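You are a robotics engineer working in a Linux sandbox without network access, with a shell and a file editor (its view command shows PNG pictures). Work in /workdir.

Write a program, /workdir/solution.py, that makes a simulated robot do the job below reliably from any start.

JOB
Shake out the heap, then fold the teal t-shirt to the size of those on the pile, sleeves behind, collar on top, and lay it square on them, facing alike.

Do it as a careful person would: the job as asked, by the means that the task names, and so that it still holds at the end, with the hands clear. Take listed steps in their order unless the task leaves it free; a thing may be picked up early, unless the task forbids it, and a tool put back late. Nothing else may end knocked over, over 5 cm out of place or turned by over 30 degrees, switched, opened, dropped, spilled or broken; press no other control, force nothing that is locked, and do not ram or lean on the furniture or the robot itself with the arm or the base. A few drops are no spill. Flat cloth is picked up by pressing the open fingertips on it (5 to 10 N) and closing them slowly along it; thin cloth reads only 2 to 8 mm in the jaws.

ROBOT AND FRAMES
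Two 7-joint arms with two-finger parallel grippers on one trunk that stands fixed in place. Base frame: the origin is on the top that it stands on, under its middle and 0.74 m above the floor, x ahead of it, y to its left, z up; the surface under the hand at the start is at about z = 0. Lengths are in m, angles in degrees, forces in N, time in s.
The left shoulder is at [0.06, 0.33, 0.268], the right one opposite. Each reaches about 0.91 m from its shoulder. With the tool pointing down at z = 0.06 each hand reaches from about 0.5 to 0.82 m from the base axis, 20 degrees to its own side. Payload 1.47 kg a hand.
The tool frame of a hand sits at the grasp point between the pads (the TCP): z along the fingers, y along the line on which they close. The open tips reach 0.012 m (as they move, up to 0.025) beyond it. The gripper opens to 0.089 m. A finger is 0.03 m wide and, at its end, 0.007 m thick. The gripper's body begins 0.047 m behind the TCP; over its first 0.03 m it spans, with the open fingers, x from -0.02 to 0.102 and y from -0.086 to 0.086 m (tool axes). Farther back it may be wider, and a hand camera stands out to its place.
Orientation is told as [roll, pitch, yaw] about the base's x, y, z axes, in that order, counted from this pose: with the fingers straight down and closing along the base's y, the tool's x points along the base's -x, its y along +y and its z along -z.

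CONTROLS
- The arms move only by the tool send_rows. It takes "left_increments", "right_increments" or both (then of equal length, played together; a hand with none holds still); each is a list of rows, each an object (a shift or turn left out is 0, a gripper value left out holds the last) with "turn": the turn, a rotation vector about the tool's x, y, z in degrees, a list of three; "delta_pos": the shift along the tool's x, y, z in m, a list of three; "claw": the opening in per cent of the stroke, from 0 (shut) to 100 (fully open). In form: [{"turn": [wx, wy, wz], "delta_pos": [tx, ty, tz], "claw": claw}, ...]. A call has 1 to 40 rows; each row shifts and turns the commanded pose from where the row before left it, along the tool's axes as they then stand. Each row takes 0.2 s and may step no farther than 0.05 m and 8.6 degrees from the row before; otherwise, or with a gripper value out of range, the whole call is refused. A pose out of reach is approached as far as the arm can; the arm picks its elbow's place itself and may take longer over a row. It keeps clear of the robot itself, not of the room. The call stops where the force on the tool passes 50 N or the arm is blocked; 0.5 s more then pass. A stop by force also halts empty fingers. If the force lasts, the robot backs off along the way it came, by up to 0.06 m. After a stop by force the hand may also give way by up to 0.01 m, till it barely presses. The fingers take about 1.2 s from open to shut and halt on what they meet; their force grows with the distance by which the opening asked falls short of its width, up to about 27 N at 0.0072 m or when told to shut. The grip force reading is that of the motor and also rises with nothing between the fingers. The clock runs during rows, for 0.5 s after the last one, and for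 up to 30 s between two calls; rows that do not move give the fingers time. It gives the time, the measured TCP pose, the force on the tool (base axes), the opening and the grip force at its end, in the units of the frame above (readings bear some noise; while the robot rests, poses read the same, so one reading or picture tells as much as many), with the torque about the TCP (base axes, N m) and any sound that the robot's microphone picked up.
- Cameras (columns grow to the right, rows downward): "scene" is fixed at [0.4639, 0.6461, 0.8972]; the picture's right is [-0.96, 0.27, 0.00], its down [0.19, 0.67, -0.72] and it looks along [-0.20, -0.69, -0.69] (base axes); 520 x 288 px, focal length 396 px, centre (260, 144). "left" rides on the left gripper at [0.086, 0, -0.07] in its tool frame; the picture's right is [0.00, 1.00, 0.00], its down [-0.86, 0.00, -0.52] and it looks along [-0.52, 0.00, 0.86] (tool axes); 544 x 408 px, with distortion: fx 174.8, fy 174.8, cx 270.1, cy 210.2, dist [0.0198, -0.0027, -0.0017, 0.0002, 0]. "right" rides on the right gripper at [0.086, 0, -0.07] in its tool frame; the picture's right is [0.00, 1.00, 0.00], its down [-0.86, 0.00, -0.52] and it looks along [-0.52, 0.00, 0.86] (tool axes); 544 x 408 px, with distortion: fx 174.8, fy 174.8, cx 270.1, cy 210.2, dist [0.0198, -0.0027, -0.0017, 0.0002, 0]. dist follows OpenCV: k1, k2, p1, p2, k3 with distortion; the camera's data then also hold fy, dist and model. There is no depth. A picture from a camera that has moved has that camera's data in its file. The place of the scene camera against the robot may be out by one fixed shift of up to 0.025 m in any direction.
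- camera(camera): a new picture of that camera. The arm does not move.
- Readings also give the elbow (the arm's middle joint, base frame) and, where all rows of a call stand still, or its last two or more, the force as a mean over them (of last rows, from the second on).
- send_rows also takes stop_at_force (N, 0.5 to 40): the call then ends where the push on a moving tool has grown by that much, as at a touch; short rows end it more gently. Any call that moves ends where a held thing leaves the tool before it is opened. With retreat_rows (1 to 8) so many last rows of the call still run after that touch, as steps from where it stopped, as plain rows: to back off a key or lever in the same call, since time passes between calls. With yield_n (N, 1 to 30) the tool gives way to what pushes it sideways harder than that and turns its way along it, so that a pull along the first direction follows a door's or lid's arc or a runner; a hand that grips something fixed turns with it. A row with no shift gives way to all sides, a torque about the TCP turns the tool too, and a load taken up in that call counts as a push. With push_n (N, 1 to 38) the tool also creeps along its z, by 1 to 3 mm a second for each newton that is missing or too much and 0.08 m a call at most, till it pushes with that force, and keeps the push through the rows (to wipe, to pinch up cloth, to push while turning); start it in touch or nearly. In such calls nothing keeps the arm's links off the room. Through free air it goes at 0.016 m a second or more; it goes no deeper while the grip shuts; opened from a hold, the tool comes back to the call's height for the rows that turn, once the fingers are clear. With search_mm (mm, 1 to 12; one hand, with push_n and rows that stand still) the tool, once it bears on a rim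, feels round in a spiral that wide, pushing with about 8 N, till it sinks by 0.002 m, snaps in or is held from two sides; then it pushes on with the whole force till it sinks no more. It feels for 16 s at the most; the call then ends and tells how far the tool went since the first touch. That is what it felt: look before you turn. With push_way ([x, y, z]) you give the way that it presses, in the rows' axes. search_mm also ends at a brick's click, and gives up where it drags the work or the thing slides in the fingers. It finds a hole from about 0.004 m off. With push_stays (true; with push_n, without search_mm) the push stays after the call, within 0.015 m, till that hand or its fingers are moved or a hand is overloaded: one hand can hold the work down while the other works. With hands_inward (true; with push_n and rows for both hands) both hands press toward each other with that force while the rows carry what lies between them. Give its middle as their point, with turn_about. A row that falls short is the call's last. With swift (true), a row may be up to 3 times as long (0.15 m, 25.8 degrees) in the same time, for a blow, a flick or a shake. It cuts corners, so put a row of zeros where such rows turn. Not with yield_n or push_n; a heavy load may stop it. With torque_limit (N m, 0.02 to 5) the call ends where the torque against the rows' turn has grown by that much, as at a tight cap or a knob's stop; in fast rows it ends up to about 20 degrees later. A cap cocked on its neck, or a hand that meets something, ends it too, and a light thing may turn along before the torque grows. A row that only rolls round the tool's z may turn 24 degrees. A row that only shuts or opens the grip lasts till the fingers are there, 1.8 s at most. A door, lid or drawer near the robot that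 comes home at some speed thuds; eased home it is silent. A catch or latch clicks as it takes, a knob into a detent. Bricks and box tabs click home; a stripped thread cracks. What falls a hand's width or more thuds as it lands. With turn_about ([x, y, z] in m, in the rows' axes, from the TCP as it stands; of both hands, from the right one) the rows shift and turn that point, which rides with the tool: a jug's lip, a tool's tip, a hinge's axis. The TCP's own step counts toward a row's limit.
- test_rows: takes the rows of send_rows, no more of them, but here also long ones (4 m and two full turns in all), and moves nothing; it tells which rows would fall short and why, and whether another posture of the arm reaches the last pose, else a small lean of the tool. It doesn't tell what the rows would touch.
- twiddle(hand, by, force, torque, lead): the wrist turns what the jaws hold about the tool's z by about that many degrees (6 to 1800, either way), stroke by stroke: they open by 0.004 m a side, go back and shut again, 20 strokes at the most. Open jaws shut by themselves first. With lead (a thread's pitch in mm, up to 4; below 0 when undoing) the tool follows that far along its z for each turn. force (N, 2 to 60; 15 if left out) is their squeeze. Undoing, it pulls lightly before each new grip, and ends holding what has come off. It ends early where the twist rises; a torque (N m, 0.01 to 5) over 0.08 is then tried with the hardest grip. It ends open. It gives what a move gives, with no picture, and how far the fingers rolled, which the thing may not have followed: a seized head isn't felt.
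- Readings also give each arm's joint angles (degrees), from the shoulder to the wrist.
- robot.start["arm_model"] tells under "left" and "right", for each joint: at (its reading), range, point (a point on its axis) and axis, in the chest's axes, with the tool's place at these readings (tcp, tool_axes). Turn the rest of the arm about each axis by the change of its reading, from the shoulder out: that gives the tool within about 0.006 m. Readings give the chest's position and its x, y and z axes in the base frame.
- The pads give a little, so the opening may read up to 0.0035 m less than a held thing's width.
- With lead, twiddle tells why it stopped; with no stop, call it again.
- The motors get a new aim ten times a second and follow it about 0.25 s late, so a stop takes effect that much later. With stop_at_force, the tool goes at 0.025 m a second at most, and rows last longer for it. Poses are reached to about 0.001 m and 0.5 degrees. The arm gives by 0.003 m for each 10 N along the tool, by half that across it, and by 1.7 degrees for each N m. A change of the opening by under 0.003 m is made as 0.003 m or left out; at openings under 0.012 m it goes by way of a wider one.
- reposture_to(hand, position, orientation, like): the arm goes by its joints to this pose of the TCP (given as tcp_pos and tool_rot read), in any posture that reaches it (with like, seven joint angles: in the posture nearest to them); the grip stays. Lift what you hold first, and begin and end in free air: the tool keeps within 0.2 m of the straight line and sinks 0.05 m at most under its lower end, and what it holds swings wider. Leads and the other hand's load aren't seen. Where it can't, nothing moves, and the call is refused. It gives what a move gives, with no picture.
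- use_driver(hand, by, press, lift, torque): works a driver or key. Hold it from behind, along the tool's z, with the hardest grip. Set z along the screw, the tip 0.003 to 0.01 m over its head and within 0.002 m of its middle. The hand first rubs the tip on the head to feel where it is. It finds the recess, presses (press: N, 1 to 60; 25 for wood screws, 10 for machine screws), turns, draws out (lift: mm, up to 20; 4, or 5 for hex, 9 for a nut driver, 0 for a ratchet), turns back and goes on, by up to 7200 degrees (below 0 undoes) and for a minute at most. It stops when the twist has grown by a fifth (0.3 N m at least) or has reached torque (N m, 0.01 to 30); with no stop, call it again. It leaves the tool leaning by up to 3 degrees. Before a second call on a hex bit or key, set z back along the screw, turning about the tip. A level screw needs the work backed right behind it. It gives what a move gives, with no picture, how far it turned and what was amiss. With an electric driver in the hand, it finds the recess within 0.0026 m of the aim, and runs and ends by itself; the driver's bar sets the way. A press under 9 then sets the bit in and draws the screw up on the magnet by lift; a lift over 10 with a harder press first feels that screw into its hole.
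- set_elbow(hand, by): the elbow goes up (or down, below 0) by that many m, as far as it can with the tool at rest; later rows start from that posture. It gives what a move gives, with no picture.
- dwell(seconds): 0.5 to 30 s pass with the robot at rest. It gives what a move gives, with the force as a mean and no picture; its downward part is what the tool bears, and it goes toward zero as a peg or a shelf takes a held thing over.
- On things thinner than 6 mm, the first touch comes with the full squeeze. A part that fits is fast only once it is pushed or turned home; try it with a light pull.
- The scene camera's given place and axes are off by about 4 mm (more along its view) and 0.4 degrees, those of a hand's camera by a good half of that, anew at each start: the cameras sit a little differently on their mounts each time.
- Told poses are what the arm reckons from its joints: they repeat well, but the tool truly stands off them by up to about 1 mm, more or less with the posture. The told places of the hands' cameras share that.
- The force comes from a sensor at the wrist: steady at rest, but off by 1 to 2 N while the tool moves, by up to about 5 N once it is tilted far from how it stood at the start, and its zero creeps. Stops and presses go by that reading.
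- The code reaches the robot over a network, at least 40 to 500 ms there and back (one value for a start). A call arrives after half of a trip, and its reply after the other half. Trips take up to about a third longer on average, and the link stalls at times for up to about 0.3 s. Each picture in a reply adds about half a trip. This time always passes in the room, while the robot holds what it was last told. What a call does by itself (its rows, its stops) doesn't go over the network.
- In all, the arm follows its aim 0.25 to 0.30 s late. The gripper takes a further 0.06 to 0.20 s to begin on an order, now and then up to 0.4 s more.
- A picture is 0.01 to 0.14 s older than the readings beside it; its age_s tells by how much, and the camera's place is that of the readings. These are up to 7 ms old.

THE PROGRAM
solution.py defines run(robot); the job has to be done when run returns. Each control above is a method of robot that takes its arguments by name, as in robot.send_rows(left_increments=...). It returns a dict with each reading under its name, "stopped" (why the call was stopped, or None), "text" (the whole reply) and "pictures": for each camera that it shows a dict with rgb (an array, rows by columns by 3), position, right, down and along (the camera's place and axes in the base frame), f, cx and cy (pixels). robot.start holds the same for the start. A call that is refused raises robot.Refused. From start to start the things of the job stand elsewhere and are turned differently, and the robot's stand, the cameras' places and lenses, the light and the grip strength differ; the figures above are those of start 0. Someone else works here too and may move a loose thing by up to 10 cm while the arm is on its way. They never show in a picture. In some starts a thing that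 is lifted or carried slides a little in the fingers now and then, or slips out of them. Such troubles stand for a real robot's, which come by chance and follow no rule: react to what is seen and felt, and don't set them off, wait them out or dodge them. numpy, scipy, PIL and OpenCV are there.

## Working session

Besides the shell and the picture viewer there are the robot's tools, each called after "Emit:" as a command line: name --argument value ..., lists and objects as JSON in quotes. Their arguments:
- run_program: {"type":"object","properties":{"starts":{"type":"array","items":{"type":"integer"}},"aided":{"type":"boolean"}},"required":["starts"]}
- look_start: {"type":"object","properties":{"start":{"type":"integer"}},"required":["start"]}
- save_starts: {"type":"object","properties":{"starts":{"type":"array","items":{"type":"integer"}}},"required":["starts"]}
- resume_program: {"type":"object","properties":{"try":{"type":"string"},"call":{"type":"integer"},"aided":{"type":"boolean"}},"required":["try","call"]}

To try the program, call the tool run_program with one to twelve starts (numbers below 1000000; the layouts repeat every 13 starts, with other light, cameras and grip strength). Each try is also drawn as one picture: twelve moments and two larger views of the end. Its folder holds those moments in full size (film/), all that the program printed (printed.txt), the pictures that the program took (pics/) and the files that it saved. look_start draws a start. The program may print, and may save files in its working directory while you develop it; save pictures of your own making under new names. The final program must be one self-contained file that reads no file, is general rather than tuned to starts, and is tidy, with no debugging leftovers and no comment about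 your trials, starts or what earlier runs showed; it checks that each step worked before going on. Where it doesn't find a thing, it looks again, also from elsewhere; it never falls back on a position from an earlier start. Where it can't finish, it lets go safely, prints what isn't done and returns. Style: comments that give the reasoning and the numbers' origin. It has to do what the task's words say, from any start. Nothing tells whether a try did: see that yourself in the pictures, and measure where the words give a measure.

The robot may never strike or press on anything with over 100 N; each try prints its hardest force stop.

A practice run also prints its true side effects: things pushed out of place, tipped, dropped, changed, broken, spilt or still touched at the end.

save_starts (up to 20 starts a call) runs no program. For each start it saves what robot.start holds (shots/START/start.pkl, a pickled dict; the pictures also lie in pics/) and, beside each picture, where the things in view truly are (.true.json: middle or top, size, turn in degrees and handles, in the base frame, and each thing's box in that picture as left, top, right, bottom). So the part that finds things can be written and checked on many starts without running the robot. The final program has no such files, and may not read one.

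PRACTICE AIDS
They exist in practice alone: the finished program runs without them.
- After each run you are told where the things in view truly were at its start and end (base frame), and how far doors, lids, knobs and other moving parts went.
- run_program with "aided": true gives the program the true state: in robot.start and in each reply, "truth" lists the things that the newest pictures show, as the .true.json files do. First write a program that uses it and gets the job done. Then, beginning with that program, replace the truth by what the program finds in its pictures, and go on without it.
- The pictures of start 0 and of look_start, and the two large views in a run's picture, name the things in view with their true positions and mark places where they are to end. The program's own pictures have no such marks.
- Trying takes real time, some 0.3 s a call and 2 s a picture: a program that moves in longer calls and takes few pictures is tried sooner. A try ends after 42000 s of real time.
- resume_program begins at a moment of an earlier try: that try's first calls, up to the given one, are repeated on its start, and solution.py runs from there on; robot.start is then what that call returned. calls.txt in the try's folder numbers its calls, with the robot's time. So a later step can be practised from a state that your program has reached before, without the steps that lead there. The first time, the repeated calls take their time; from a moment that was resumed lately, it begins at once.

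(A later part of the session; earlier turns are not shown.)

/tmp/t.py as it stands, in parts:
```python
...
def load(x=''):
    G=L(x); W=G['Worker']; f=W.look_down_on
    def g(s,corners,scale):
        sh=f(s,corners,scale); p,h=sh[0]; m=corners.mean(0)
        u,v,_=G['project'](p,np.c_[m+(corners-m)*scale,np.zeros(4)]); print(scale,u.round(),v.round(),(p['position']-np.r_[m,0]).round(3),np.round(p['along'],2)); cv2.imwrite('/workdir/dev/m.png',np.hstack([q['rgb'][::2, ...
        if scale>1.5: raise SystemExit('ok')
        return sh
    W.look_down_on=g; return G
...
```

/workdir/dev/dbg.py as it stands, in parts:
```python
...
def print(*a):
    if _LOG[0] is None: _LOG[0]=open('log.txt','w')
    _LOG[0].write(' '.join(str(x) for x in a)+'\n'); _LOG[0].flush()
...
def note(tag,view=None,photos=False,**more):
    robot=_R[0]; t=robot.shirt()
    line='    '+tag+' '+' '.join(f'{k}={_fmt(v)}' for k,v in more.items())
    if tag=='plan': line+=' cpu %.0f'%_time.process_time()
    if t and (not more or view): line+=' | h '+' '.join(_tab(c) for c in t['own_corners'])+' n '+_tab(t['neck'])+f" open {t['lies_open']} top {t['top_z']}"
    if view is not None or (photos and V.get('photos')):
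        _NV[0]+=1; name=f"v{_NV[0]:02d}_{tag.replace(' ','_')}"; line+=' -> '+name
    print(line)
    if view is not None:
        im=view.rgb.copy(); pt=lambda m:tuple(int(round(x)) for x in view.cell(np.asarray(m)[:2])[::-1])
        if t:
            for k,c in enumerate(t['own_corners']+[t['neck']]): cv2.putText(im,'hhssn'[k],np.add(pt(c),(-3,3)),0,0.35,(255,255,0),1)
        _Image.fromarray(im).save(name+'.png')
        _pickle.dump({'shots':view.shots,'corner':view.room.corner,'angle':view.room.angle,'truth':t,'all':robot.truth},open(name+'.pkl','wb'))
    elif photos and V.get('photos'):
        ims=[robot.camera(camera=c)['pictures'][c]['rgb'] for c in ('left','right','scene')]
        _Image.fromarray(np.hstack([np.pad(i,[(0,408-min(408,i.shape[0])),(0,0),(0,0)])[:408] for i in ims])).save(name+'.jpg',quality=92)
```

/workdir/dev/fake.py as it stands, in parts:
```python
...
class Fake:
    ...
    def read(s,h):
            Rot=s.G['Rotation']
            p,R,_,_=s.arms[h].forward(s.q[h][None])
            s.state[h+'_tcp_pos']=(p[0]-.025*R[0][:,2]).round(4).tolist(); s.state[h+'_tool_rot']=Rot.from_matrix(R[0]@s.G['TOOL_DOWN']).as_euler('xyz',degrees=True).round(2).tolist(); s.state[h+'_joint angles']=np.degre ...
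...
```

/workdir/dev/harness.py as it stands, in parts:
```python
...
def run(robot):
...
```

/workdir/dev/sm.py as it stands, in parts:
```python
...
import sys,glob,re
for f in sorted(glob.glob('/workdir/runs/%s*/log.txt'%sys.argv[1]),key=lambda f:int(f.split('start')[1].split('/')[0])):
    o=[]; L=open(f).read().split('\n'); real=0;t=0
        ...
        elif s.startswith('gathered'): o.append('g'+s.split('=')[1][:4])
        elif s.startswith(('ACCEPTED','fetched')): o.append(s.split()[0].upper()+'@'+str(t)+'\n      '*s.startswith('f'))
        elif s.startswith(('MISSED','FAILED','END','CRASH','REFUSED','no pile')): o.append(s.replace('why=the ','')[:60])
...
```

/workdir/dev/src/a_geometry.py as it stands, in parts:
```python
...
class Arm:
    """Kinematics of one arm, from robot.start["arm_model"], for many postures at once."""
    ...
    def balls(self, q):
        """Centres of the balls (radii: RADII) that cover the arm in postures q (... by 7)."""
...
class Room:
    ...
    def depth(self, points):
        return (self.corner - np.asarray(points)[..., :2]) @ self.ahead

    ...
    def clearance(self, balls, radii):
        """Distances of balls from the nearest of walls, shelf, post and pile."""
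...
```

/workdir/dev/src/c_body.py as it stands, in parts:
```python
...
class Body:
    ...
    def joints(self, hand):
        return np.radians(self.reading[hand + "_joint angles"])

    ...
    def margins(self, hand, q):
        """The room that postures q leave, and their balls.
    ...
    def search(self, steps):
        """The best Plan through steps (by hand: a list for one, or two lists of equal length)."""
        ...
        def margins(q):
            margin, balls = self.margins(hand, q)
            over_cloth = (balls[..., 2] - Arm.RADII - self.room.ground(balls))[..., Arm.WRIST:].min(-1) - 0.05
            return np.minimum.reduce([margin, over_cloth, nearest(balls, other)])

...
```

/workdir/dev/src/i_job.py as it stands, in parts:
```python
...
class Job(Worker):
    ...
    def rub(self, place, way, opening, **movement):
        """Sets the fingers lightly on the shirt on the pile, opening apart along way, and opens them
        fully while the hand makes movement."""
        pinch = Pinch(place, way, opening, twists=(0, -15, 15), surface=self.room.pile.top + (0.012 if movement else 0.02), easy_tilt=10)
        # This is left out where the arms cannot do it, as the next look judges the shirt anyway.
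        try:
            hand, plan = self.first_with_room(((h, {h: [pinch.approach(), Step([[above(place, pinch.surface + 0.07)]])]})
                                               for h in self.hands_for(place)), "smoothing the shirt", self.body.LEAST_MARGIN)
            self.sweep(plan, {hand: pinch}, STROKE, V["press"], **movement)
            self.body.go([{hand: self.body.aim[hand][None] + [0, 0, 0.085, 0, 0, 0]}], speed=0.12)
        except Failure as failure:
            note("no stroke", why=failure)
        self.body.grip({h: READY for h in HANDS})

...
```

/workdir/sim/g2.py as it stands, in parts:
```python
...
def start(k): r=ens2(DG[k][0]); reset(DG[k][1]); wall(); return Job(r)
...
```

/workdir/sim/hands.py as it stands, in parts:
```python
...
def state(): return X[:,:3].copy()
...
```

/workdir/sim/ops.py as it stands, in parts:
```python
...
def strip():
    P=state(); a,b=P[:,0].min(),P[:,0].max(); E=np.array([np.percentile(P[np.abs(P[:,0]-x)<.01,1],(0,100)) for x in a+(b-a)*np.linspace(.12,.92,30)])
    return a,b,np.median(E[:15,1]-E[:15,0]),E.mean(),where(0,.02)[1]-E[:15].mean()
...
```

```bash
cd /workdir/dev && cat > ps.py <<'E'
"""ps.py NNN [starts]: packet stories"""
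import sys,glob,re
for f in sorted(glob.glob('/workdir/runs/%s*/log.txt'%sys.argv[1])):
    n=f.split('start')[1].split('/')[0]
    if sys.argv[2:] and n not in sys.argv[2:]: continue
    tag=''
    for l in open(f):
        s=l.strip()
        if s.startswith('layout'): print(n,'strokes',re.search(r"'strokes': (\d)",s)[1]) if 'strokes' in s else print(n)
        elif s.startswith('leans'): print('  ',s.split('=')[1].replace(' ',''))
        elif s.startswith('end '): v=s.split('-> ')[1][:3]
        elif s.startswith(('stroked','nudged')): tag=s[:1]
        elif s.startswith('packet'): print('   ',tag or '-',v,re.sub(r'\s+',' ',re.sub(r'\.(?=[ \]])|size=|shift=|faults=|packet |urn=','',s)).replace('0.','.').replace('[ ','[')); tag=''
        elif s.startswith(('ACCEPTED','fetched','no stroke')): print('   ',s.split(' | ')[0][:90])
E
python3 ps.py 018
```

```text
62 strokes 0
   ['right',-106,0,[0,0],[-15,0],[-15,0],[-15,0],[-15,0],[-30,0],[-30,0],[-15,0],[0,0]]
    - v22 [196 230] [-1 -3] t9 off=.942 si.37 st.50 ro.89 co.64 wr1.45
    s v23 [192 226] [7 -10] t10 off=1.010 si.23 st.38 ro.56 co.16 wr.63
    s v24 [190 228] [12 -12] t7 off=.717 si.16 st.39 ro.40 co.08 wr.10
    n v25 [193 230] [7 -8] t6 off=.640 si.28 st.40 ro.45 co.32 wr.42
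    n v26 [193 230] [5 -7] t6 off=.561 si.27 st.44 ro.44 co.32 wr.68
    n v27 [192 229] [5 -6] t5 off=.471 si.21 st.46 ro.34 co.40 wr1.03
    fetched 
63 strokes 1
   ['right',-82,6,[15,-6],[0,-6],[0,-6],[0,-6],[-15,-6],[-45,-7],[-45,-7],[-45,-7],[-30,-6]]
    - v20 [185 217] [1 -5] t-2 off=.322 si.33 st.30 ro.31 co2.00 wr4.43
    s v21 [201 219] [-2 -4] t-5 off=.610 si.57 st.38 ro.73 co.16 wr.23
    s v22 [197 220] [-5 -3] t-5 off=.546 si.43 st.62 ro.71 co.72 wr.88
    n v23 [199 224] [-6 -2] t-3 off=.585 si.48 st.42 ro.55 co.72 wr.86
    fetched 
   ['right',-86,0,[0,0],[-15,0],[0,0],[0,0],[-15,0],[-30,0],[-30,0],[-45,0],[-30,0]]
    - v48 [179 233] [-7 -7] t0 off=.432 si.32 st.50 ro.42 co.32 wr.30
    s v49 [185 229] [-13 -6] t-1 off=.555 si.16 st.47 ro.32 co.08 wr.15
    n v50 [188 230] [-12 -6] t0 off=.493 si.20 st.61 ro.47 co.00 wr.09
64 strokes 0
   ['right',-56,6,[30,-6],[-15,-6],[-15,-6],[-15,-6],[-30,-6],[-45,-7],[-45,-7],[-30,-6],[-30,-6]]
    - v20 [179 240] [0 18] t-8 off=1.022 si.62 st.75 ro.74 co.00 wr1.42
    s v21 [186 236] [5 4] t-8 off=.800 si.50 st.64 ro.80 co.40 wr.10
    s v22 [186 241] [4 6] t-8 off=.757 si.68 st.77 ro.71 co.24 wr.00
    n v23 [186 238] [4 5] t-7 off=.651 si.57 st.75 ro.60 co.24 wr.07
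    n v24 [185 238] [4 3] t-6 off=.604 si.54 st.68 ro.57 co.32 wr.08
    n v25 [186 237] [4 3] t-6 off=.568 si.54 st.66 ro.56 co.32 wr.05
    ACCEPTED 
    fetched 
   ['right',119,0,[-15,0],[-15,0],[-30,0],[-15,0],[0,0],[-45,0],[-45,0],[-30,0],[-30,0]]
    - v45 [182 215] [-0 -5] t-3 off=.439 si.38 st.46 ro.49 co2.00 wr3.91
    s v46 [186 214] [1 -15] t-7 off=.674 si.39 st.44 ro.33 co.00 wr.37
    n v47 [187 207] [-0 -11] t-2 off=.668 si.70 st.28 ro.02 co.00 wr.25
    n v48 [186 206] [1 -9] t-2 off=.635 si.74 st.18 ro.07 co.08 wr.29
    n v49 [185 205] [1 -8] t-1 off=.656 si.78 st.19 ro.04 co.08 wr.44
    fetched 
65 strokes 1
   ['right',-99,0,[30,0],[0,0],[0,0],[0,0],[-15,0],[-30,0],[-30,0],[-15,0],[-15,0]]
    - v19 [191 223] [3 -4] t9 off=.903 si.15 st.53 ro.50 co.72 wr2.38
    s v20 [193 228] [7 -8] t9 off=.852 si.25 st1.02 ro.52 co.40 wr1.27
    s v21 [195 229] [10 -6] t10 off=1.021 si.30 st.81 ro.72 co.48 wr.04
    n v22 [197 229] [7 -6] t8 off=.791 si.38 st.80 ro.52 co.24 wr.05
    n v23 [198 229] [6 -6] t7 off=.686 si.42 st.62 ro.40 co.08 wr.12
    n v24 [198 229] [4 -5] t6 off=.593 si.43 st.48 ro.32 co.16 wr.24
    ACCEPTED 
    fetched 
   ['right',-283,0,[-15,0],[0,0],[-15,0],[-30,0],[-30,0],[-45,0],[-45,0],[-30,0],[-30,0]]
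    - v46 [188 231] [-3 -3] t-5 off=.507 si.17 st.39 ro.85 co.16 wr2.07
    s v47 [207 228] [5 1] t0 off=.595 si.78 st.54 ro.84 co.64 wr1.11
    s v48 [196 228] [11 -4] t0 off=.613 si.37 st.62 ro.78 co1.36 wr.57
    fetched 
66 strokes 0
   ['left',-65,6,[-15,-6],[-30,-6],[-30,-6],[-30,-6],[-30,-6],[-45,-7],[-45,-7],[-45,-7],[-30,-6]]
    fetched 
   ['right',-62,0,[-15,0],[-15,0],[-15,0],[-15,0],[-30,0],[-30,0],[-30,0],[-15,0],[0,0]]
    s v51 [181 233] [0 3] t0 off=.178 si.25 st.52 ro.49 co1.68 wr.40
    s v52 [198 217] [-3 0] t-1 off=.347 si.47 st.52 ro.59 co1.04 wr.37
    s v53 [200 220] [-5 -4] t-1 off=.496 si.51 st.64 ro.93 co1.12 wr.52
    fetched 
67 strokes 1
   ['right',-85,6,[15,-6],[0,-6],[0,-6],[-15,-6],[-15,-6],[-30,-6],[-30,-6],[-30,-6],[-30,-6]]
    - v20 [184 232] [-1 1] t1 off=.187 si.34 st.55 ro.71 co.80 wr.88
    s v21 [194 218] [0 -11] t3 off=.590 si.29 st.76 ro.51 co.24 wr.02
    s v22 [192 220] [3 -12] t3 off=.583 si.24 st.55 ro.36 co.16 wr.00
    n v23 [194 219] [0 -11] t2 off=.535 si.30 st.59 ro.40 co.16 wr.27
    n v24 [194 222] [1 -10] t1 off=.425 si.32 st.55 ro.48 co.16 wr.30
    n v25 [196 223] [-0 -8] t0 off=.341 si.37 st.60 ro.58 co.16 wr.61
    ACCEPTED 
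    fetched 
   ['right',-266,0,[-15,0],[-30,-8],[0,0],[-30,0],[-30,0],[-30,0],[-30,0],[-15,0],[-30,-8]]
    - v56 [181 226] [-2 -11] t-3 off=.413 si.17 st.48 ro.61 co.08 wr1.76
    s v57 [191 229] [1 -10] t-1 off=.461 si.21 st.71 ro.92 co.16 wr1.27
    s v58 [194 228] [4 -7] t-1 off=.330 si.33 st.77 ro.94 co.24 wr.34
68 strokes 0
   ['right',-89,0,[15,0],[-15,0],[0,0],[0,0],[-15,0],[-30,0],[-30,0],[-30,0],[-30,0]]
    - v25 [192 227] [-6 1] t-5 off=.717 si.31 st.79 ro.63 co.40 wr.22
    s v26 [191 230] [-5 -5] t-4 off=.573 si.29 st.60 ro.48 co.32 wr.05
    s v27 [191 230] [-4 -5] t-5 off=.564 si.27 st.49 ro.38 co.40 wr.00
    n v28 [190 229] [-3 -5] t-4 off=.474 si.24 st.38 ro.35 co.32 wr.00
    n v29 [190 228] [-2 -3] t-4 off=.419 si.24 st.37 ro.33 co.32 wr.05
    n v30 [190 227] [-2 -3] t-3 off=.346 si.22 st.39 ro.32 co.24 wr.02
    ACCEPTED 
69 strokes 0
   ['right',-65,0,[15,0],[0,0],[0,0],[0,0],[-15,0],[-45,0],[-45,0],[-45,0],[-30,0]]
    - v18 [179 227] [-5 -2] t-1 off=.408 si.32 st.23 ro.28 co.64 wr.19
    s v19 [188 230] [-0 -3] t5 off=.458 si.21 st.23 ro.38 co.08 wr.00
    n v20 [189 230] [-2 -4] t4 off=.403 si.21 st.33 ro.42 co.00 wr.00
    n v21 [190 227] [-2 -1] t4 off=.351 si.10 st.39 ro.32 co.00 wr.00
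    ACCEPTED 
    fetched 
   ['right',-249,0,[-30,0],[-30,-8],[0,0],[-30,0],[-30,0],[-45,0],[-45,0],[-45,0],[-30,0]]
    - v43 [186 225] [0 -5] t-7 off=.744 si.09 st.51 ro.64 co2.00 wr3.62
    s v44 [194 216] [4 -16] t-6 off=.668 si.38 st.35 ro.70 co.48 wr.46
    no stroke why=the arms do not take the postures asked for
    s v45 [202 215] [6 -18] t-2 off=.897 si.54 st.52 ro.87 co.56 wr.42
    n v46 [196 216] [-1 -11] t-2 off=.615 si.39 st.43 ro.60 co.56 wr1.26
    n v47 [194 214] [-1 -7] t-3 off=.480 si.45 st.40 ro.55 co.72 wr1.27
    fetched 
70 strokes 0
   ['left',88,-6,[-15,14],[-15,6],[-15,6],[-15,6],[-15,6],[-30,6],[-30,6],[-30,6],[-15,6]]
    - v21 [182 224] [0 13] t-1 off=.520 si.09 st.39 ro.48 co.08 wr.82
    s v22 [182 217] [1 9] t3 off=.452 si.29 st.20 ro.10 co.24 wr.31
    n v23 [182 216] [-1 8] t2 off=.455 si.32 st.16 ro-.01 co.16 wr.38
    ACCEPTED 
71 strokes 0
   ['right',-99,6,[15,-6],[-15,-6],[-15,-6],[-15,-6],[-30,-6],[-30,-6],[-30,-6],[-15,-6],[0,-6]]
    - v20 [186 219] [7 -3] t5 off=.469 si.25 st.21 ro.42 co2.00 wr4.52
    s v21 [197 222] [6 4] t2 off=.461 si.42 st.46 ro.68 co.64 wr.18
    s v22 [195 220] [9 1] t0 off=.529 si.33 st.21 ro.29 co.56 wr.00
    n v23 [194 220] [8 0] t1 off=.483 si.32 st.27 ro.53 co.56 wr.02
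    ACCEPTED 
72 strokes 0
73 strokes 0
   ['right',83,0,[-15,0],[-15,0],[-30,0],[-45,0],[-15,0],[-30,0],[-30,0],[-15,0],[15,0]]
    - v29 [176 221] [-1 1] t0 off=.271 si.43 st.29 ro.23 co1.28 wr1.56
    s v30 [191 229] [4 -5] t-2 off=.218 si.16 st.41 ro.55 co.16 wr.16
    ACCEPTED 
```

```bash
cd /workdir/dev && cat pk.py | head -30; R=/workdir/runs/018_start; python3 pk.py -c 5 ${R}64/v25_end.pkl ${R}65/v24_end.pkl ${R}67/v25_end.pkl ${R}68/v30_end.pkl ${R}69/v21_end.pkl ${R}70/v23_end.pkl ${R}71/v23_end.pkl ${R}73/v30_end.pkl ${R}63/v50_end.pkl ${R}67/v58_end.pkl ${R}62/v27_end.pkl ${R}63/v23_end.pkl ${R}64/v49_end.pkl ${R}65/v48_end.pkl ${R}69/v47_end.pkl
```

```text
"""pk.py [-c cols] [-p px] files : packets in the pile's frame (collar up)"""
import fake,pickle,sys,re,numpy as np,cv2
from PIL import Image
G=fake.load(); P=pickle.load(open('/workdir/dev/piles.pkl','rb'))
def pile(n):
    c,yaw=P[n%13]; a=np.radians(yaw+90); dn=-np.array([np.cos(a),np.sin(a)])
    p=G['Pile'].__new__(G['Pile']); p.middle=np.array(c[:2]); p.width,p.length,p.top=.189,.229,.05; p.frame=G['Frame'](p.middle-dn*p.length/2,dn); return p
def load(f):
    D=pickle.load(open(f,'rb')); room=G['Room'](D['corner'],D['angle']); room.pile=pile(int(re.search(r'start(\d+)',f)[1])); L=open(f.rsplit('/',1)[0]+'/log.txt').read(); L=L[:L.index(f.rsplit('/',1)[1][:-4])]; m=re.findall(r'pile=mid \[ *(\S+) +(\S+) *\] w(\S+) l(\S+) top(\S+) yaw(\S+)',L)
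    if m:
        x,y,w,l,t,yaw=map(float,m[-1]); p=room.pile; p.middle=np.array([x,y]); p.width,p.length,p.top=w,l,t; dn=-G['direction'](yaw+90); p.frame=G['Frame'](p.middle-dn*l/2,dn)
    return room,D
def draw(room,shots,px=.0008,z=.075,k=0):
    y,x=np.meshgrid(np.arange(-.035,.275,px),np.arange(-.135,.135,px),indexing='ij'); fr=room.pile.frame
    Pp=np.dstack([fr.origin+x[...,None]*fr.side+y[...,None]*fr.down,np.full(x.shape,z)]); p,h=shots[k]
    im,seen=G['sample'](p,p['rgb'],Pp,h); t=G['tealness'](im)>.4; im=np.clip(im*170./max(60,np.median(im[...,1][t])),0,255).astype(np.uint8).copy()
    c=lambda x,y:(int((x+.135)/px),int((y+.035)/px))
    for sx in(-1,1):
        for yy,sy in((0,1),(.229,-1)):
            cv2.line(im,c(sx*.0945,yy),c(sx*.08,yy),(255,0,0)); cv2.line(im,c(sx*.0945,yy),c(sx*.0945,yy+sy*.015),(255,0,0))
    return im,c
def sheet(ims,cols):
    while len(ims)%cols: ims.append(ims[0]*0)
    Image.fromarray(np.vstack([np.hstack(ims[i:i+cols]) for i in range(0,len(ims),cols)])).save('/workdir/dev/m.png')
def label(im,f,more=''): cv2.putText(im,re.sub(r'.*runs/0?|_start|_end.pkl',' ',f).strip()+' '+more,(3,im.shape[0]-4),0,.4,(200,0,0),1)
if __name__=='__main__':
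    a=sys.argv[1:]; cols=4; px=.0008
    while a[0].startswith('-'):
        if a[0]=='-c': cols=int(a[1])
        if a[0]=='-p': px=float(a[1])
```

View /workdir/dev/m.png

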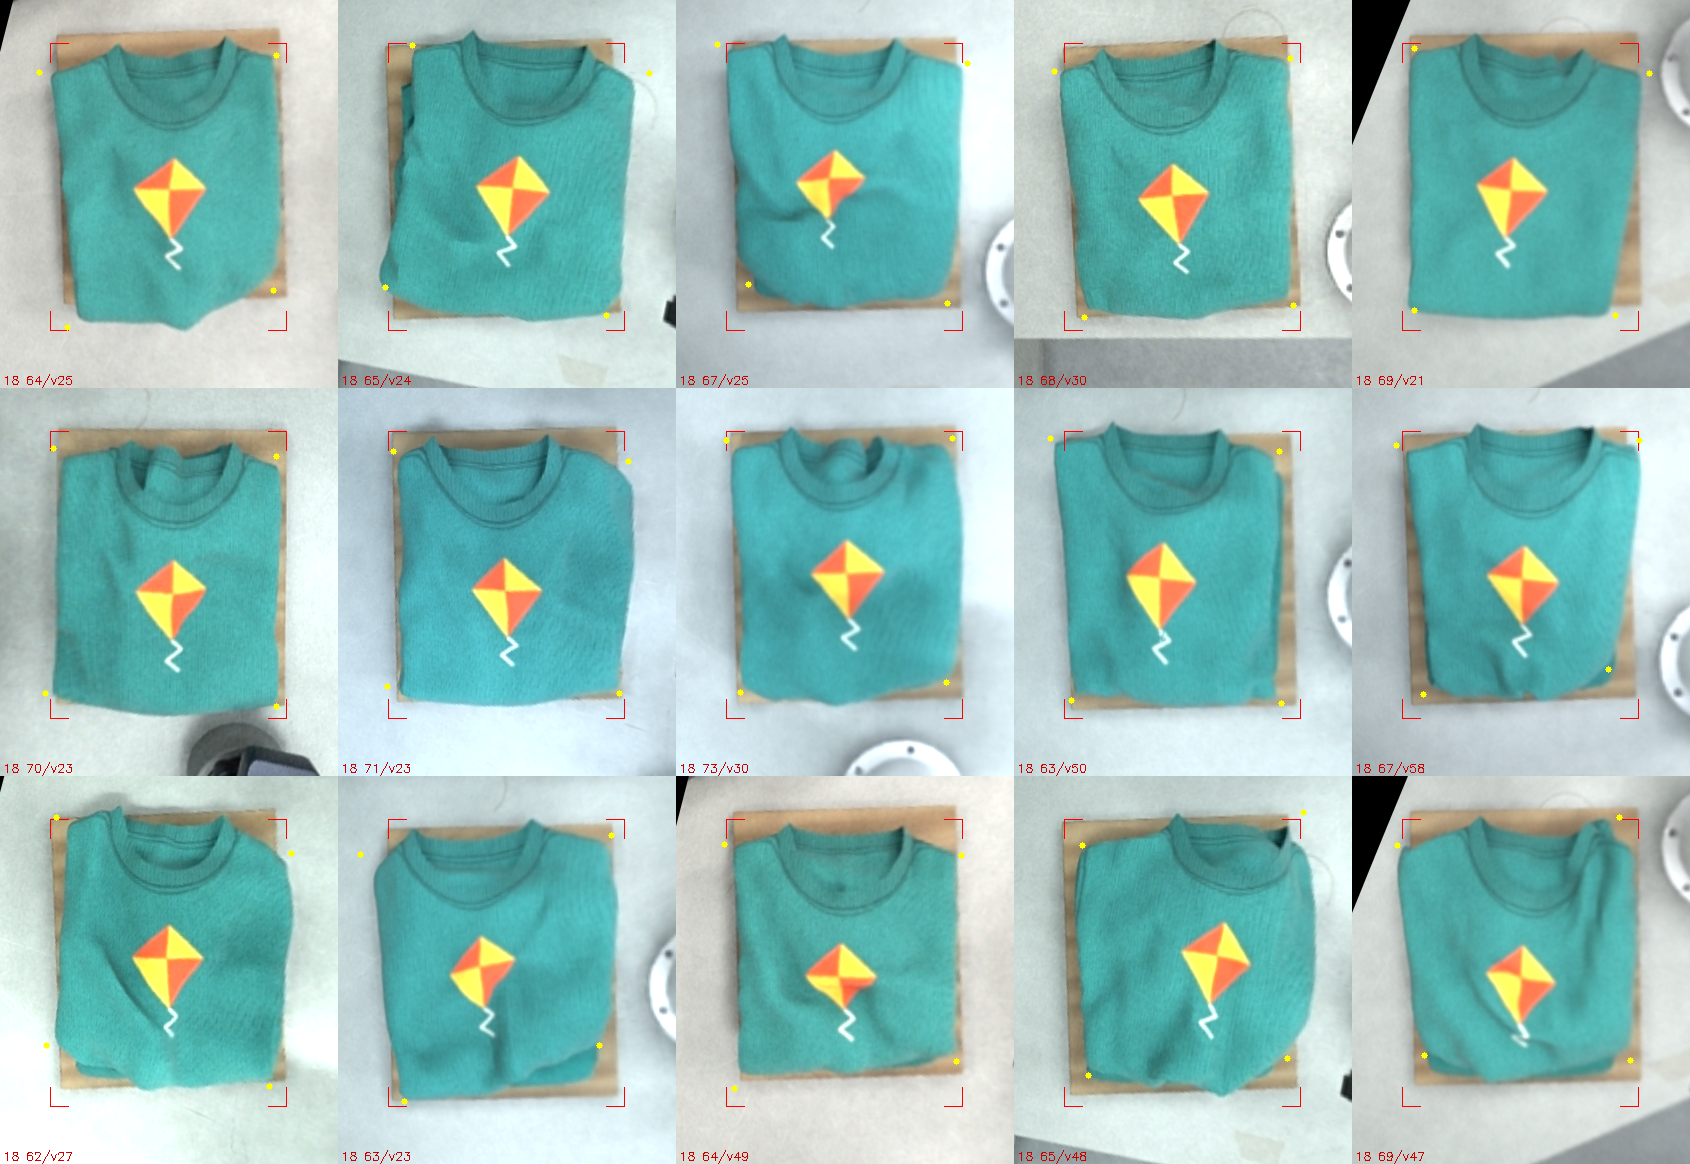

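```bash
cd /workdir/dev && cat > endt.py <<'E'
"""endt.py NNN [start/vNN ...]: truth of the end views in the pile's frame"""
import sys,glob,pickle,numpy as np,re
P=pickle.load(open('/workdir/dev/piles.pkl','rb'))
for f in sorted(glob.glob('/workdir/runs/%s*/v*_end.pkl'%sys.argv[1])):
    key=f.split('start')[1][:-8]
    if sys.argv[2:] and key not in sys.argv[2:]: continue
    d=pickle.load(open(f,'rb')); t=d['truth']; n=int(re.search(r'start(\d+)',f)[1]); c,yaw=P[n%13]; a=np.radians(yaw+90); dn=-np.array([np.cos(a),np.sin(a)]); sd=np.array([-dn[1],dn[0]])
    L=lambda p:(np.round((np.array(p)[...,:2]-c[:2])@np.c_[sd,dn]*1000)).astype(int).tolist()
    print(key,('top %d open %s cor %s hem %s neck %s'%(round((t['top_z']-.05)*1000),t['lies_open'],sorted(L(t['corners']),key=lambda p:(p[1]>0,p[0])),L(t['own_corners'][:2]),L(t['neck']))).replace(', ',','))
print({k:v for k,v in t.items()})
E
python3 endt.py 018 64/v25 65/v24 67/v25 68/v30 69/v21 70/v23 71/v23 73/v30 63/v50 | cut -c1-900
grep -n -B14 -A6 "out of reach" ../runs/018_start66/log.txt | cut -c1-210 | sed -n 1,60p
```

```text
63/v50 top 38 open 0.28 cor [[-75,-94],[108,-105],[-76,108],[91,105]] hem [[-12,-68],[23,-45]] neck [14,-119]
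64/v25 top 32 open 0.28 cor [[-87,-96],[103,-86],[-81,92],[84,118]] hem [[-33,-93],[9,-52]] neck [-5,-101]
65/v24 top 35 open 0.29 cor [[-115,-85],[74,-112],[-77,108],[100,82]] hem [[-32,-63],[48,-54]] neck [-23,-116]
67/v25 top 37 open 0.28 cor [[-95,-91],[105,-107],[-79,101],[80,85]] hem [[-44,-88],[22,-61]] neck [9,-107]
68/v30 top 33 open 0.27 cor [[-87,-96],[102,-92],[-83,102],[85,106]] hem [[-33,-85],[27,-65]] neck [17,-107]
69/v21 top 34 open 0.28 cor [[-99,-89],[88,-109],[-73,105],[88,101]] hem [[-20,-86],[3,-62]] neck [-9,-104]
70/v23 top 38 open 0.27 cor [[-88,-94],[91,-97],[-92,105],[94,99]] hem [[-21,-74],[42,-68]] neck [-5,-103]
71/v23 top 33 open 0.29 cor [[-100,-89],[88,-98],[-92,96],[94,90]] hem [[-50,-92],[14,-81]] neck [15,-107]
73/v30 top 37 open 0.27 cor [[-85,-103],[96,-104],[-78,92],[87,98]] hem [[-32,-96],[31,-67]] neck [0,-109]
{'name': 'teal t-shirt', 'centre': [0.277, -0.419, 0.063], 'corners': [[0.171, -0.49, 0.065], [0.369, -0.53, 0.055], [0.396, -0.351, 0.051], [0.202, -0.328, 0.058]], 'top_z': 0.087, 'own_corners': [[0.381, -0.402, 0.051], [0.342, -0.46, 0.06], [0.329, -0.386, 0.071], [0.306, -0.453, 0.067]], 'lies_open': 0.27, 'neck': [0.389, -0.436, 0.063]}
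173-[147] t=277.1 real=3265 repost | L (0.156 0.434 0.115) F[-0.4, -0.2, -0.7] g39.9
174-[148] t=278.9 real=3269 | L (0.156 0.434 0.115) F[-0.5, 0.0, -0.5] g88.4
175-[149] t=280.0 real=3277 | L (0.156 0.433 0.028) F[-0.7, 0.0, -0.5] g88.7
176-[150] t=285.7 real=3464 | L (0.154 0.476 0.031) F[-1.2, 2.3, 8.7] g6.5
177-    gathered gap=6.500 -> v15_gathered
178-    leans leans=['left', -65, 6, [-15, -6], [-30, -6], [-30, -6], [-30, -6], [-30, -6], [-45, -7], [-45, -7], [-45, -7], [-30, -6]]
179-[154] t=288.8 real=3572 | L (0.157 0.490 0.213) F[-0.8, -0.2, -0.1] g6.0
180-    lifted  | h (0.167 0.489 0.055) (0.122 0.484 0.014) (0.193 0.473 0.104) (0.125 0.465 0.119) n (0.153 0.428 0.050) open 0.14 top 0.239 -> v16_lifted
181-[158] t=293.5 real=3722 | L (0.229 0.747 0.264) F[-1.1, 0.1, -0.6] g5.6
182-[159] t=295.4 real=3780 | L (0.227 0.745 0.235) F[-1.2, -0.1, -0.5] g5.6
183-    over pile  | h (0.219 0.735 0.081) (0.207 0.764 0.050) (0.216 0.703 0.129) (0.180 0.762 0.146) n (0.159 0.722 0.078) open 0.14 top 0.259 -> v17_over_pile
184-[163] t=299.2 real=3908 | L (0.379 0.820 0.090) F[0.1, 0.2, 0.6] g5.6
185-    on pile  | h (0.266 0.751 0.073) (0.232 0.771 0.059) (0.303 0.748 0.074) (0.289 0.820 0.070) n (0.228 0.769 0.074) open 0.21 top 0.116 -> v18_on_pile
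186-[167] t=301.5 real=3989 | L (0.379 0.820 0.090) F[-0.7, -0.3, -0.4] g55.3
187:[168] t=302.4 real=4009 | L (0.384 0.823 0.100) F[-0.6, 0.0, -0.6] g55.3 ## left hand out of reach, approached as far as the a: row 1 (row 1: the arm would meet the other arm; short by 0.023 m and 0
188-[169] t=303.7 real=4031 | L (0.384 0.823 0.100) F[-0.7, -0.1, -0.3] g40.5
189-    plan what=a look at the pile margin=0.024 cost=12.632 cpu 22
190-[170] t=305.8 real=4081 repost | L (0.142 0.519 0.182) F[-0.4, -0.1, -0.5] g40.5
191-[171] t=308.3 real=4103 repost | R (0.354 0.712 0.289) F[0.1, 0.3, 0.3] g39.9
192-[173] t=310.8 real=4111 | R (0.255 0.714 0.290) F[0.0, 0.1, 0.4] g39.9
193-    end  | h (0.157 0.667 0.014) (0.166 0.722 0.002) (0.172 0.660 0.026) (0.160 0.717 0.032) n (0.155 0.713 0.007) open 0.18 top 0.11 -> v19_end
```

```bash
cd /workdir/dev && cat > odd2.py <<'E'
"""odd2.py NNN : for odd replies, the nearest pair of balls by the model"""
import fake,sys,glob,pickle,re,numpy as np
G=fake.load(); Arm=G['Arm']; R=pickle.load(open('rooms.pkl','rb'))
for f in sorted(glob.glob('/workdir/runs/%s*/state.txt'%sys.argv[1])):
    n=int(re.search(r'start(\d+)',f)[1]); st=pickle.load(open(f'/workdir/shots/{n%13}/start.pkl','rb'))
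    arms={h:Arm(st['arm_model'][h],np.array(st['chest position'])) for h in G['HANDS']}
    for l in open(f):
        if not any(k in l for k in('out of reach','leant','blocked')): continue
        d=eval(l,{'np':np,'array':np.array})
        b={h:arms[h].balls(np.radians(d[h+'_joint angles'])) for h in arms}
        D=np.linalg.norm(b['left'][:,None]-b['right'],axis=2)-Arm.WIDE_RADII[:,None]-Arm.WIDE_RADII
        i,j=np.unravel_index(D.argmin(),D.shape)
        print(n,d['n'],'gap %.3f L%d R%d'%(D.min(),i,j),'qL',np.round(d['left_joint angles']).astype(int),'qR',np.round(d['right_joint angles']).astype(int))
        for k,v in d.items():
            if any(x in k+str(v) for x in('out of reach','leant','blocked')): print('     ',k[:60],':',str(v)[:230])
E
python3 odd2.py 018
```

```text
66 168 gap 0.007 L14 R1 qL [ 40  22  51 121 -41  74  54] qR [  0 -35  27 149  12  74  70]
      left hand out of reach, approached as far as the arm can : row 1 (row 1: the arm would meet the other arm; short by 0.023 m and 0.0 degrees)
72 85 gap 0.034 L10 R22 qL [-28 -45  39 168  10  82 -38] qR [ 24 -19  39 127  21  57 -35]
      left hand out of reach, approached as far as the arm can : row 4 (row 4: the arm would meet the robot's body; short by 0.009 m and 3.0 degrees)
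72 87 gap 0.036 L18 R22 qL [-28 -45  39 169  10  81 -38] qR [ 28  28  38 116 -10  37 -60]
      left hand out of reach, approached as far as the arm can : row 1 (row 1: the arm would meet the robot's body; short by 0.039 m and 2.0 degrees)
72 94 gap 0.260 L1 R21 qL [ -7 -30   0 167  -5  79  -6] qR [  9 -26  29 142  35  78 -36]
      left hand out of reach, approached as far as the arm can : row 1 (row 1: the arm would meet the robot's body; short by 0.031 m and 0.0 degrees)
72 308 gap 0.365 L2 R12 qL [-30 -40   0 158   0  62  -3] qR [ 61 -40  -8 136  98 -59 -63]
      stopped : stopped (right hand): the arm was blocked (forearm on something outside); the commanded pose is now the measured one
      the right forearm leant on something, up to 48 N : 
      stopped (right hand) : the arm was blocked (forearm on something outside); the commanded pose is now the measured one
72 309 gap 0.385 L2 R1 qL [-30 -40   0 158   0  62  -3] qR [  5 -24  10 148  -1  59  53]
      the right forearm leant on something, up to 25 N : 
72 424 gap 0.366 L2 R12 qL [-30 -40   0 158   0  62  -3] qR [ 60 -40  -8 137  97 -57 -60]
      stopped : stopped (right hand): the arm was blocked (forearm on something outside); the commanded pose is now the measured one
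      the right forearm leant on something, up to 29 N : 
      stopped (right hand) : the arm was blocked (forearm on something outside); the commanded pose is now the measured one
72 500 gap 0.039 L22 R22 qL [  12   20  -25  149   13   77 -152] qR [107  23 -24 129  37  17   5]
      left hand out of reach, approached as far as the arm can : row 28 (row 28: the arm would meet the robot's body; short by 0.007 m and 2.0 degrees)
```

```bash
cd /workdir/dev && L=../runs/018_start72/log.txt; grep -n -B9 -A3 "^\[308\]" $L | cut -c1-170; echo; grep -n -B16 -A22 "^\[85\]" $L | cut -c1-200
```

```text
369-[303] t=545.2 real=9457 | R (0.139 0.451 0.030) F[-0.2, 0.0, 0.5] g24.8
370-[304] t=546.8 real=9475 | R (0.140 0.452 0.167) F[-0.4, -0.5, -0.2] g24.8
371-[305] t=548.1 real=9479 | R (0.141 0.452 0.167) F[-0.3, -0.4, -0.3] g40.0
372-    plan what=carrying the folded shirt margin=0.022 cost=22.079 cpu 43
373-    plan what=carrying the folded shirt margin=0.022 cost=16.464 cpu 44
374-    plan what=carrying the folded shirt margin=0.010 cost=50.556 cpu 45
375-    plan what=carrying the folded shirt margin=0.018 cost=39.531 cpu 46
376-[306] t=553.8 real=9495 repost | R (0.245 0.669 0.279) F[-0.4, 0.0, -0.7] g40.0
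377-[307] t=556.4 real=9501 repost | R (0.158 0.985 0.176) F[-0.2, -0.2, -0.5] g40.0
378:[308] t=559.5 real=9509 repost | R (0.094 0.993 0.498) F[-0.5, 0.5, -1.6] g40.0 STOP stopped (right hand): the arm was blocked (forearm on something outside); the com
379-[309] t=562.7 real=9517 repost | R (0.157 0.984 0.177) F[-0.3, -0.1, -0.2] g40.0 ## the right forearm leant on something, up to 25 N: 
380-    FAILED why=stopped (right hand): the arm was blocked (forearm on something outside); the commanded pose is now the measured one at=stack:1951/to_pile:2019/take:15
381-[310] t=565.3 real=9523 repost | L (0.235 0.371 0.299) F[1.0, -0.5, -0.3] g39.7

88-[75] t=139.8 real=2513 | L (0.386 0.361 0.030) F[6.5, -2.0, 21.3] g5.7 | R (0.397 0.567 0.037) F[0.3, 1.1, 0.4] g3.2
89-    spread lay=flip-1 pitch=[-41, -10]
90-[76] t=142.3 real=2571 | L (0.386 0.361 0.033) F[1.5, 0.2, 3.5] g24.0 | R (0.397 0.567 0.037) F[0.2, -0.2, -0.1] g21.3
91-[77] t=143.8 real=2601 | L (0.371 0.342 0.161) F[1.2, 0.4, 0.8] g23.5 | R (0.361 0.571 0.114) F[0.1, 0.0, -0.1] g21.3
92-[78] t=145.2 real=2623 | L (0.370 0.343 0.162) F[1.1, 0.2, 0.7] g39.7 | R (0.362 0.571 0.114) F[0.1, -0.1, 0.0] g40.0
93-[79] t=147.0 real=2651 repost | L (0.235 0.309 0.282) F[0.6, 0.1, -0.4] g39.7
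94-[80] t=148.8 real=2680 repost | R (0.325 0.632 0.281) F[-0.1, 0.1, -0.3] g40.0
95-    view cloth=A0.077 print1 seen=1.000 | h (0.358 0.381 0.041) (0.389 0.575 0.016) (0.115 0.557 0.045) (0.188 0.406 0.007) n (0.081 0.399 0.006) open 0.54 top 0.053 -> v07_view
96-    match cloth=A0.077 print1 match=(0.148 0.550 0.000) 117.0 side-1 s0.42 0.21 0.97 0.81 0.08 0.00
97-    flap top=False
98-    plan what=spreading the shirt margin=0.007 cost=44.728 cpu 14
99-REFUSED reposture_to it found no way there; nothing moved
100-[83] t=152.5 real=2733 repost | L (0.292 0.380 0.188) F[-0.1, 0.1, 0.2] g39.7
101-REFUSED reposture_to it found no way there; nothing moved
102-[84] t=153.9 real=2752 repost | L (0.338 0.385 0.146) F[-0.9, -0.2, 0.5] g39.7
103-REFUSED reposture_to it found no way there; nothing moved
104:[85] t=155.5 real=2776 | L (0.381 0.374 0.118) F[-1.5, -0.4, 0.6] g39.7 ## left hand out of reach, approached as far as the a: row 4 (row 4: the arm would meet the robot's body; short by 0.009 m a
105-[86] t=157.2 real=2803 repost | R (0.275 0.554 0.115) F[0.0, 0.3, 0.1] g40.0
106-[87] t=158.6 real=2825 | L (0.381 0.374 0.117) F[-1.5, -0.6, 0.5] g33.5 | R (0.274 0.554 0.075) F[0.0, 0.1, 0.0] g34.0 ## left hand out of reach, approached as far as the a: row 1 (row 1: the arm 
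107-    FAILED why=the left hand fell short of its goal at=flatten:1830/smooth:1858/spread:1775/take:1594/sweep:1574/go:800
108-[88] t=160.7 real=2856 repost | L (0.235 0.379 0.300) F[0.2, -0.3, -0.3] g33.5
109-[89] t=162.3 real=2879 repost | R (0.235 0.632 0.281) F[-0.1, -0.1, 0.1] g34.0
110-    view cloth=A0.078 print1 seen=1.000 | h (0.358 0.381 0.041) (0.389 0.575 0.016) (0.115 0.557 0.045) (0.188 0.406 0.007) n (0.081 0.399 0.006) open 0.54 top 0.053 -> v08_view
111-    match cloth=A0.078 print1 match=(0.159 0.332 0.000) -104.6 side1 s0.40 0.41 0.99 0.56 0.00 0.00
112-    plan what=lifting the shirt margin=0.013 cost=21.018 cpu 15
113-[92] t=166.8 real=2944 repost | L (0.385 0.366 0.114) F[-0.6, -0.2, 0.4] g33.5
114-[93] t=168.1 real=2963 repost | R (0.305 0.796 0.208) F[0.3, -0.4, -0.4] g34.0
115-[94] t=169.5 real=2981 | L (0.385 0.366 0.107) F[-0.6, -0.4, 0.5] g39.7 ## left hand out of reach, approached as far as the a: row 1 (row 1: the arm would meet the robot's body; short by 0.031 m a
116-    FAILED why=the left hand fell short of its goal at=flatten:1832/shake_out:1724/hang:1707/take:1594/sweep:1574/go:800
117-[95] t=172.2 real=3016 repost | L (0.235 0.371 0.300) F[0.2, 0.1, -0.1] g39.7
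118-[96] t=173.7 real=3038 repost | R (0.145 0.698 0.268) F[-0.2, 0.2, -0.6] g34.0
119-    view cloth=A0.076 print1 seen=1.000 | h (0.358 0.381 0.041) (0.389 0.575 0.016) (0.115 0.557 0.045) (0.188 0.406 0.007) n (0.081 0.399 0.006) open 0.54 top 0.053 -> v09_view
120-    match cloth=A0.076 print1 match=(0.146 0.551 0.000) 117.0 side-1 s0.41 0.24 0.92 0.79 0.05 0.00
121-    plan what=lifting the shirt margin=0.025 cost=6.853 cpu 17
122-[99] t=177.1 real=3088 repost | L (0.189 0.334 0.114) F[1.6, 0.3, -0.3] g39.7
123-[100] t=178.6 real=3111 repost | R (0.305 0.795 0.208) F[0.3, -0.2, -0.1] g34.0
124-[101] t=179.6 real=3129 | L (0.188 0.333 0.039) F[1.3, 0.2, 0.5] g39.7
125-[102] t=182.9 real=3231 | L (0.188 0.338 0.033) F[2.9, -0.3, 7.6] g6.5
126-[103] t=186.4 real=3334 | L (0.167 0.646 0.496) F[3.6, 1.0, 0.0] g5.1
```

```bash
cd /workdir/dev && cat > st.py <<'E'
"""helpers to replay states of a run"""
import fake,sys,glob,pickle,re,numpy as np
np.set_printoptions(precision=3,suppress=True,linewidth=200)
G=fake.load(); Arm=G['Arm']
def states(run,n): return {d['n']:d for d in (eval(l,{'np':np,'array':np.array}) for l in open(glob.glob(f'/workdir/runs/{run}_start{n}/state.txt')[0]))}
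def room_of(run,n):
    D=pickle.load(open(sorted(glob.glob(f'/workdir/runs/{run}_start{n}/v*.pkl'))[0],'rb')); room=G['Room'](D['corner'],D['angle'])
    L=open(f'/workdir/runs/{run}_start{n}/log.txt').read(); x,y,w,l,t,yaw=map(float,re.findall(r'pile=mid \[ *(\S+) +(\S+) *\] w(\S+) l(\S+) top(\S+) yaw(\S+)',L)[0])
    p=room.pile=G['Pile'].__new__(G['Pile']); p.middle=np.array([x,y]); p.width,p.length,p.top=w,l,t; dn=-G['direction'](yaw+90); p.frame=G['Frame'](p.middle-dn*l/2,dn); return room
def body_at(run,n,call):
    r=fake.Fake(n%13,G); S=states(run,n); r.start.update({k:v for k,v in S[call].items() if k.startswith(('left_','right_'))}); return G['Body'](r,room_of(run,n)),S
E
python3 - <<'E'
from st import *
for c in (308,424):
    b,S=body_at('018',72,c); room=b.room; B=b.balls('right')
    print(c,'like',np.round(S[c]['kw']['like']),'from',[np.round(S[k]['right_joint angles']) for k in S if k<c][-1], 'margin',b.margins('right',b.joints('right'))[0])
    if c==308:
        for i in range(5,16): print(i,B[i],'d %.3f run %.3f'%(room.depth(B[i]),room.run(B[i])),'clear %.3f'%room.clearance(B,Arm.RADII)[i])
print('post',room.depth([0,0]),room.run([0,0]))
E
```

```text
308 like [ -0. -66.   9. 157. -20.  21.  55.] from [  6. -24.   9. 148.  -2.  59.  53.] margin -0.0832692783544624
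5 [-0.004 -0.463  0.526] d 0.524 run 1.198 clear -0.060
6 [ 0.04  -0.495  0.521] d 0.478 run 1.228 clear -0.083
7 [ 0.03  -0.426  0.598] d 0.491 run 1.160 clear -0.012
8 [ 0.075 -0.362  0.588] d 0.449 run 1.094 clear 0.056
9 [ 0.115 -0.303  0.58 ] d 0.410 run 1.034 clear 0.075
10 [ 0.158 -0.242  0.571] d 0.370 run 0.971 clear 0.053
11 [ 0.14  -0.246  0.518] d 0.387 run 0.975 clear 0.105
12 [ 0.185 -0.178  0.502] d 0.345 run 0.907 clear 0.100
13 [ 0.201 -0.18   0.562] d 0.329 run 0.908 clear 0.036
14 [ 0.187 -0.255  0.563] d 0.340 run 0.984 clear 0.042
15 [ 0.24  -0.259  0.549] d 0.287 run 0.986 clear 0.046
424 like [ -0. -66.   9. 157. -20.  21.  55.] from [  7. -24.   9. 148.  -2.  59.  54.] margin -0.08247579982228848
post 0.5360000000000003 0.7349999999999567
```

```bash
cd /workdir/dev && cat > rep.py <<'E'
from st import *
out=[]
for f in sorted(glob.glob('/workdir/runs/*/state.txt')):
    n=int(re.search(r'start(\d+)',f)[1]); prev=None
    for l in open(f):
        try: d=eval(l,{'np':np,'array':np.array})
        except Exception: continue
        kw=d.get('kw',{})
        if kw.get('like') and prev: out.append((f.split('/')[-2],d['n'],kw['hand'],np.array(prev[kw['hand']+'_joint angles']),np.array(kw['like']),np.array(d[kw['hand']+'_joint angles']),d['clock']-prev['clock'],np.array(d[G['OTHER'][kw['hand']]+'_joint angles'])))
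        prev=d
pickle.dump(out,open('/tmp/rep.pkl','wb'))
print(len(out))
for r,n,h,a,l,e,dt,o in out:
    if np.abs(l-e)[[1,3,4,5]].max()>8 or np.abs(l-e).max()>40: print(r,n,h[0],a.round().astype(int),l.round().astype(int),e.round().astype(int),round(dt,1))
L=np.array([o[4] for o in out]); print(np.percentile(L,[0,.3,1,5,50,95,99,99.7,100],axis=0).round())
E
python3 rep.py | cut -c1-170 | tail -50
```

```text
5411
008_start8 3 l [ 34   0   7 120   0  60   0] [ -9   0  50 120   0  60   0] [ 34   0   7 120   0  60   0] 1.6
009_start5 31 r [  0   2  42 133  18  83 -98] [ 45   0   0 120   0  60 -76] [  3   0  42 120   0  60 -76] 2.0
014_start37 148 l [ 99 -13   0 118   0  74  43] [114 -51   1 120 -50  68  26] [  12  -46   23   87 -138  -70  140] 5.2
014_start37 149 l [  12  -46   23   87 -138  -70  140] [ 87 -74   1 153 -50  60  23] [   8  -64   18  129 -144  -52  126] 2.3
014_start37 150 l [   8  -64   18  129 -144  -52  126] [ 15 -20   0 145   0  55  22] [ 23 -50  12 138 -91   0  78] 2.1
014_start37 154 l [ 23 -50  12 138 -90   0  77] [-60 -40   0 158   0  62  39] [ 20 -55  14 141 -90   5  74] 1.7
014_start37 155 l [ 20 -55  14 141 -90   5  74] [-60 -40   0 158   0  62  37] [ 14 -59  17 142 -90  10  71] 1.9
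014_start37 156 l [ 14 -59  17 142 -90  10  71] [-60 -40   0 158   0  62  36] [  9 -62  19 144 -94  11  76] 1.7
014_start37 157 l [  9 -62  19 144 -94  11  76] [-60 -40   0 158   0  62  38] [  9 -63  21 144 -89  15  74] 1.7
014_start37 158 l [  9 -63  21 144 -89  15  74] [-60 -40   0 158   0  62  37] [  2 -67  25 144 -90  14  80] 1.7
014_start37 159 l [  2 -67  25 144 -90  14  80] [-60 -40   0 158   0  62  40] [  1 -68  25 145 -87  17  78] 1.6
014_start37 160 l [  1 -68  25 145 -87  17  78] [-60 -40   0 158   0  62  39] [ -1 -70  25 147 -87  18  80] 1.8
014_start37 161 l [ -1 -70  25 147 -87  18  80] [-60 -40   0 158   0  62  40] [ -4 -72  25 148 -84  19  80] 1.6
014_start37 162 l [ -4 -72  25 148 -84  19  80] [-60 -40   0 158   0  62  40] [ -8 -75  24 150 -83  20  84] 1.8
014_start37 163 l [ -8 -75  24 150 -83  20  84] [-90 -40   0 158   0  62  42] [-12 -76  23 152 -81  20  86] 1.7
018_start72 308 r [  6 -24   9 148  -2  59  53] [  0 -66   9 157 -20  21  55] [ 61 -40  -8 136  98 -59 -63] 3.1
018_start72 424 r [  7 -24   9 148  -2  59  54] [  0 -66   9 157 -20  21  55] [ 60 -40  -8 137  97 -57 -60] 3.2
[[-159.  -88.  -69.   41.  -88.   16. -166.]
 [-142.  -76.  -40.   54.  -48.   30. -158.]
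 [-108.  -70.  -40.   63.  -38.   37. -155.]
 [ -50.  -62.   -7.   94.  -19.   46. -137.]
 [  32.  -26.    0.  143.    0.   71.  -13.]
 [  73.   19.   40.  159.   22.   88.  147.]
 [  90.   39.   43.  162.   36.   96.  156.]
 [ 103.   55.   56.  165.   41.  101.  159.]
 [ 128.   63.   81.  176.   69.  122.  166.]]
```

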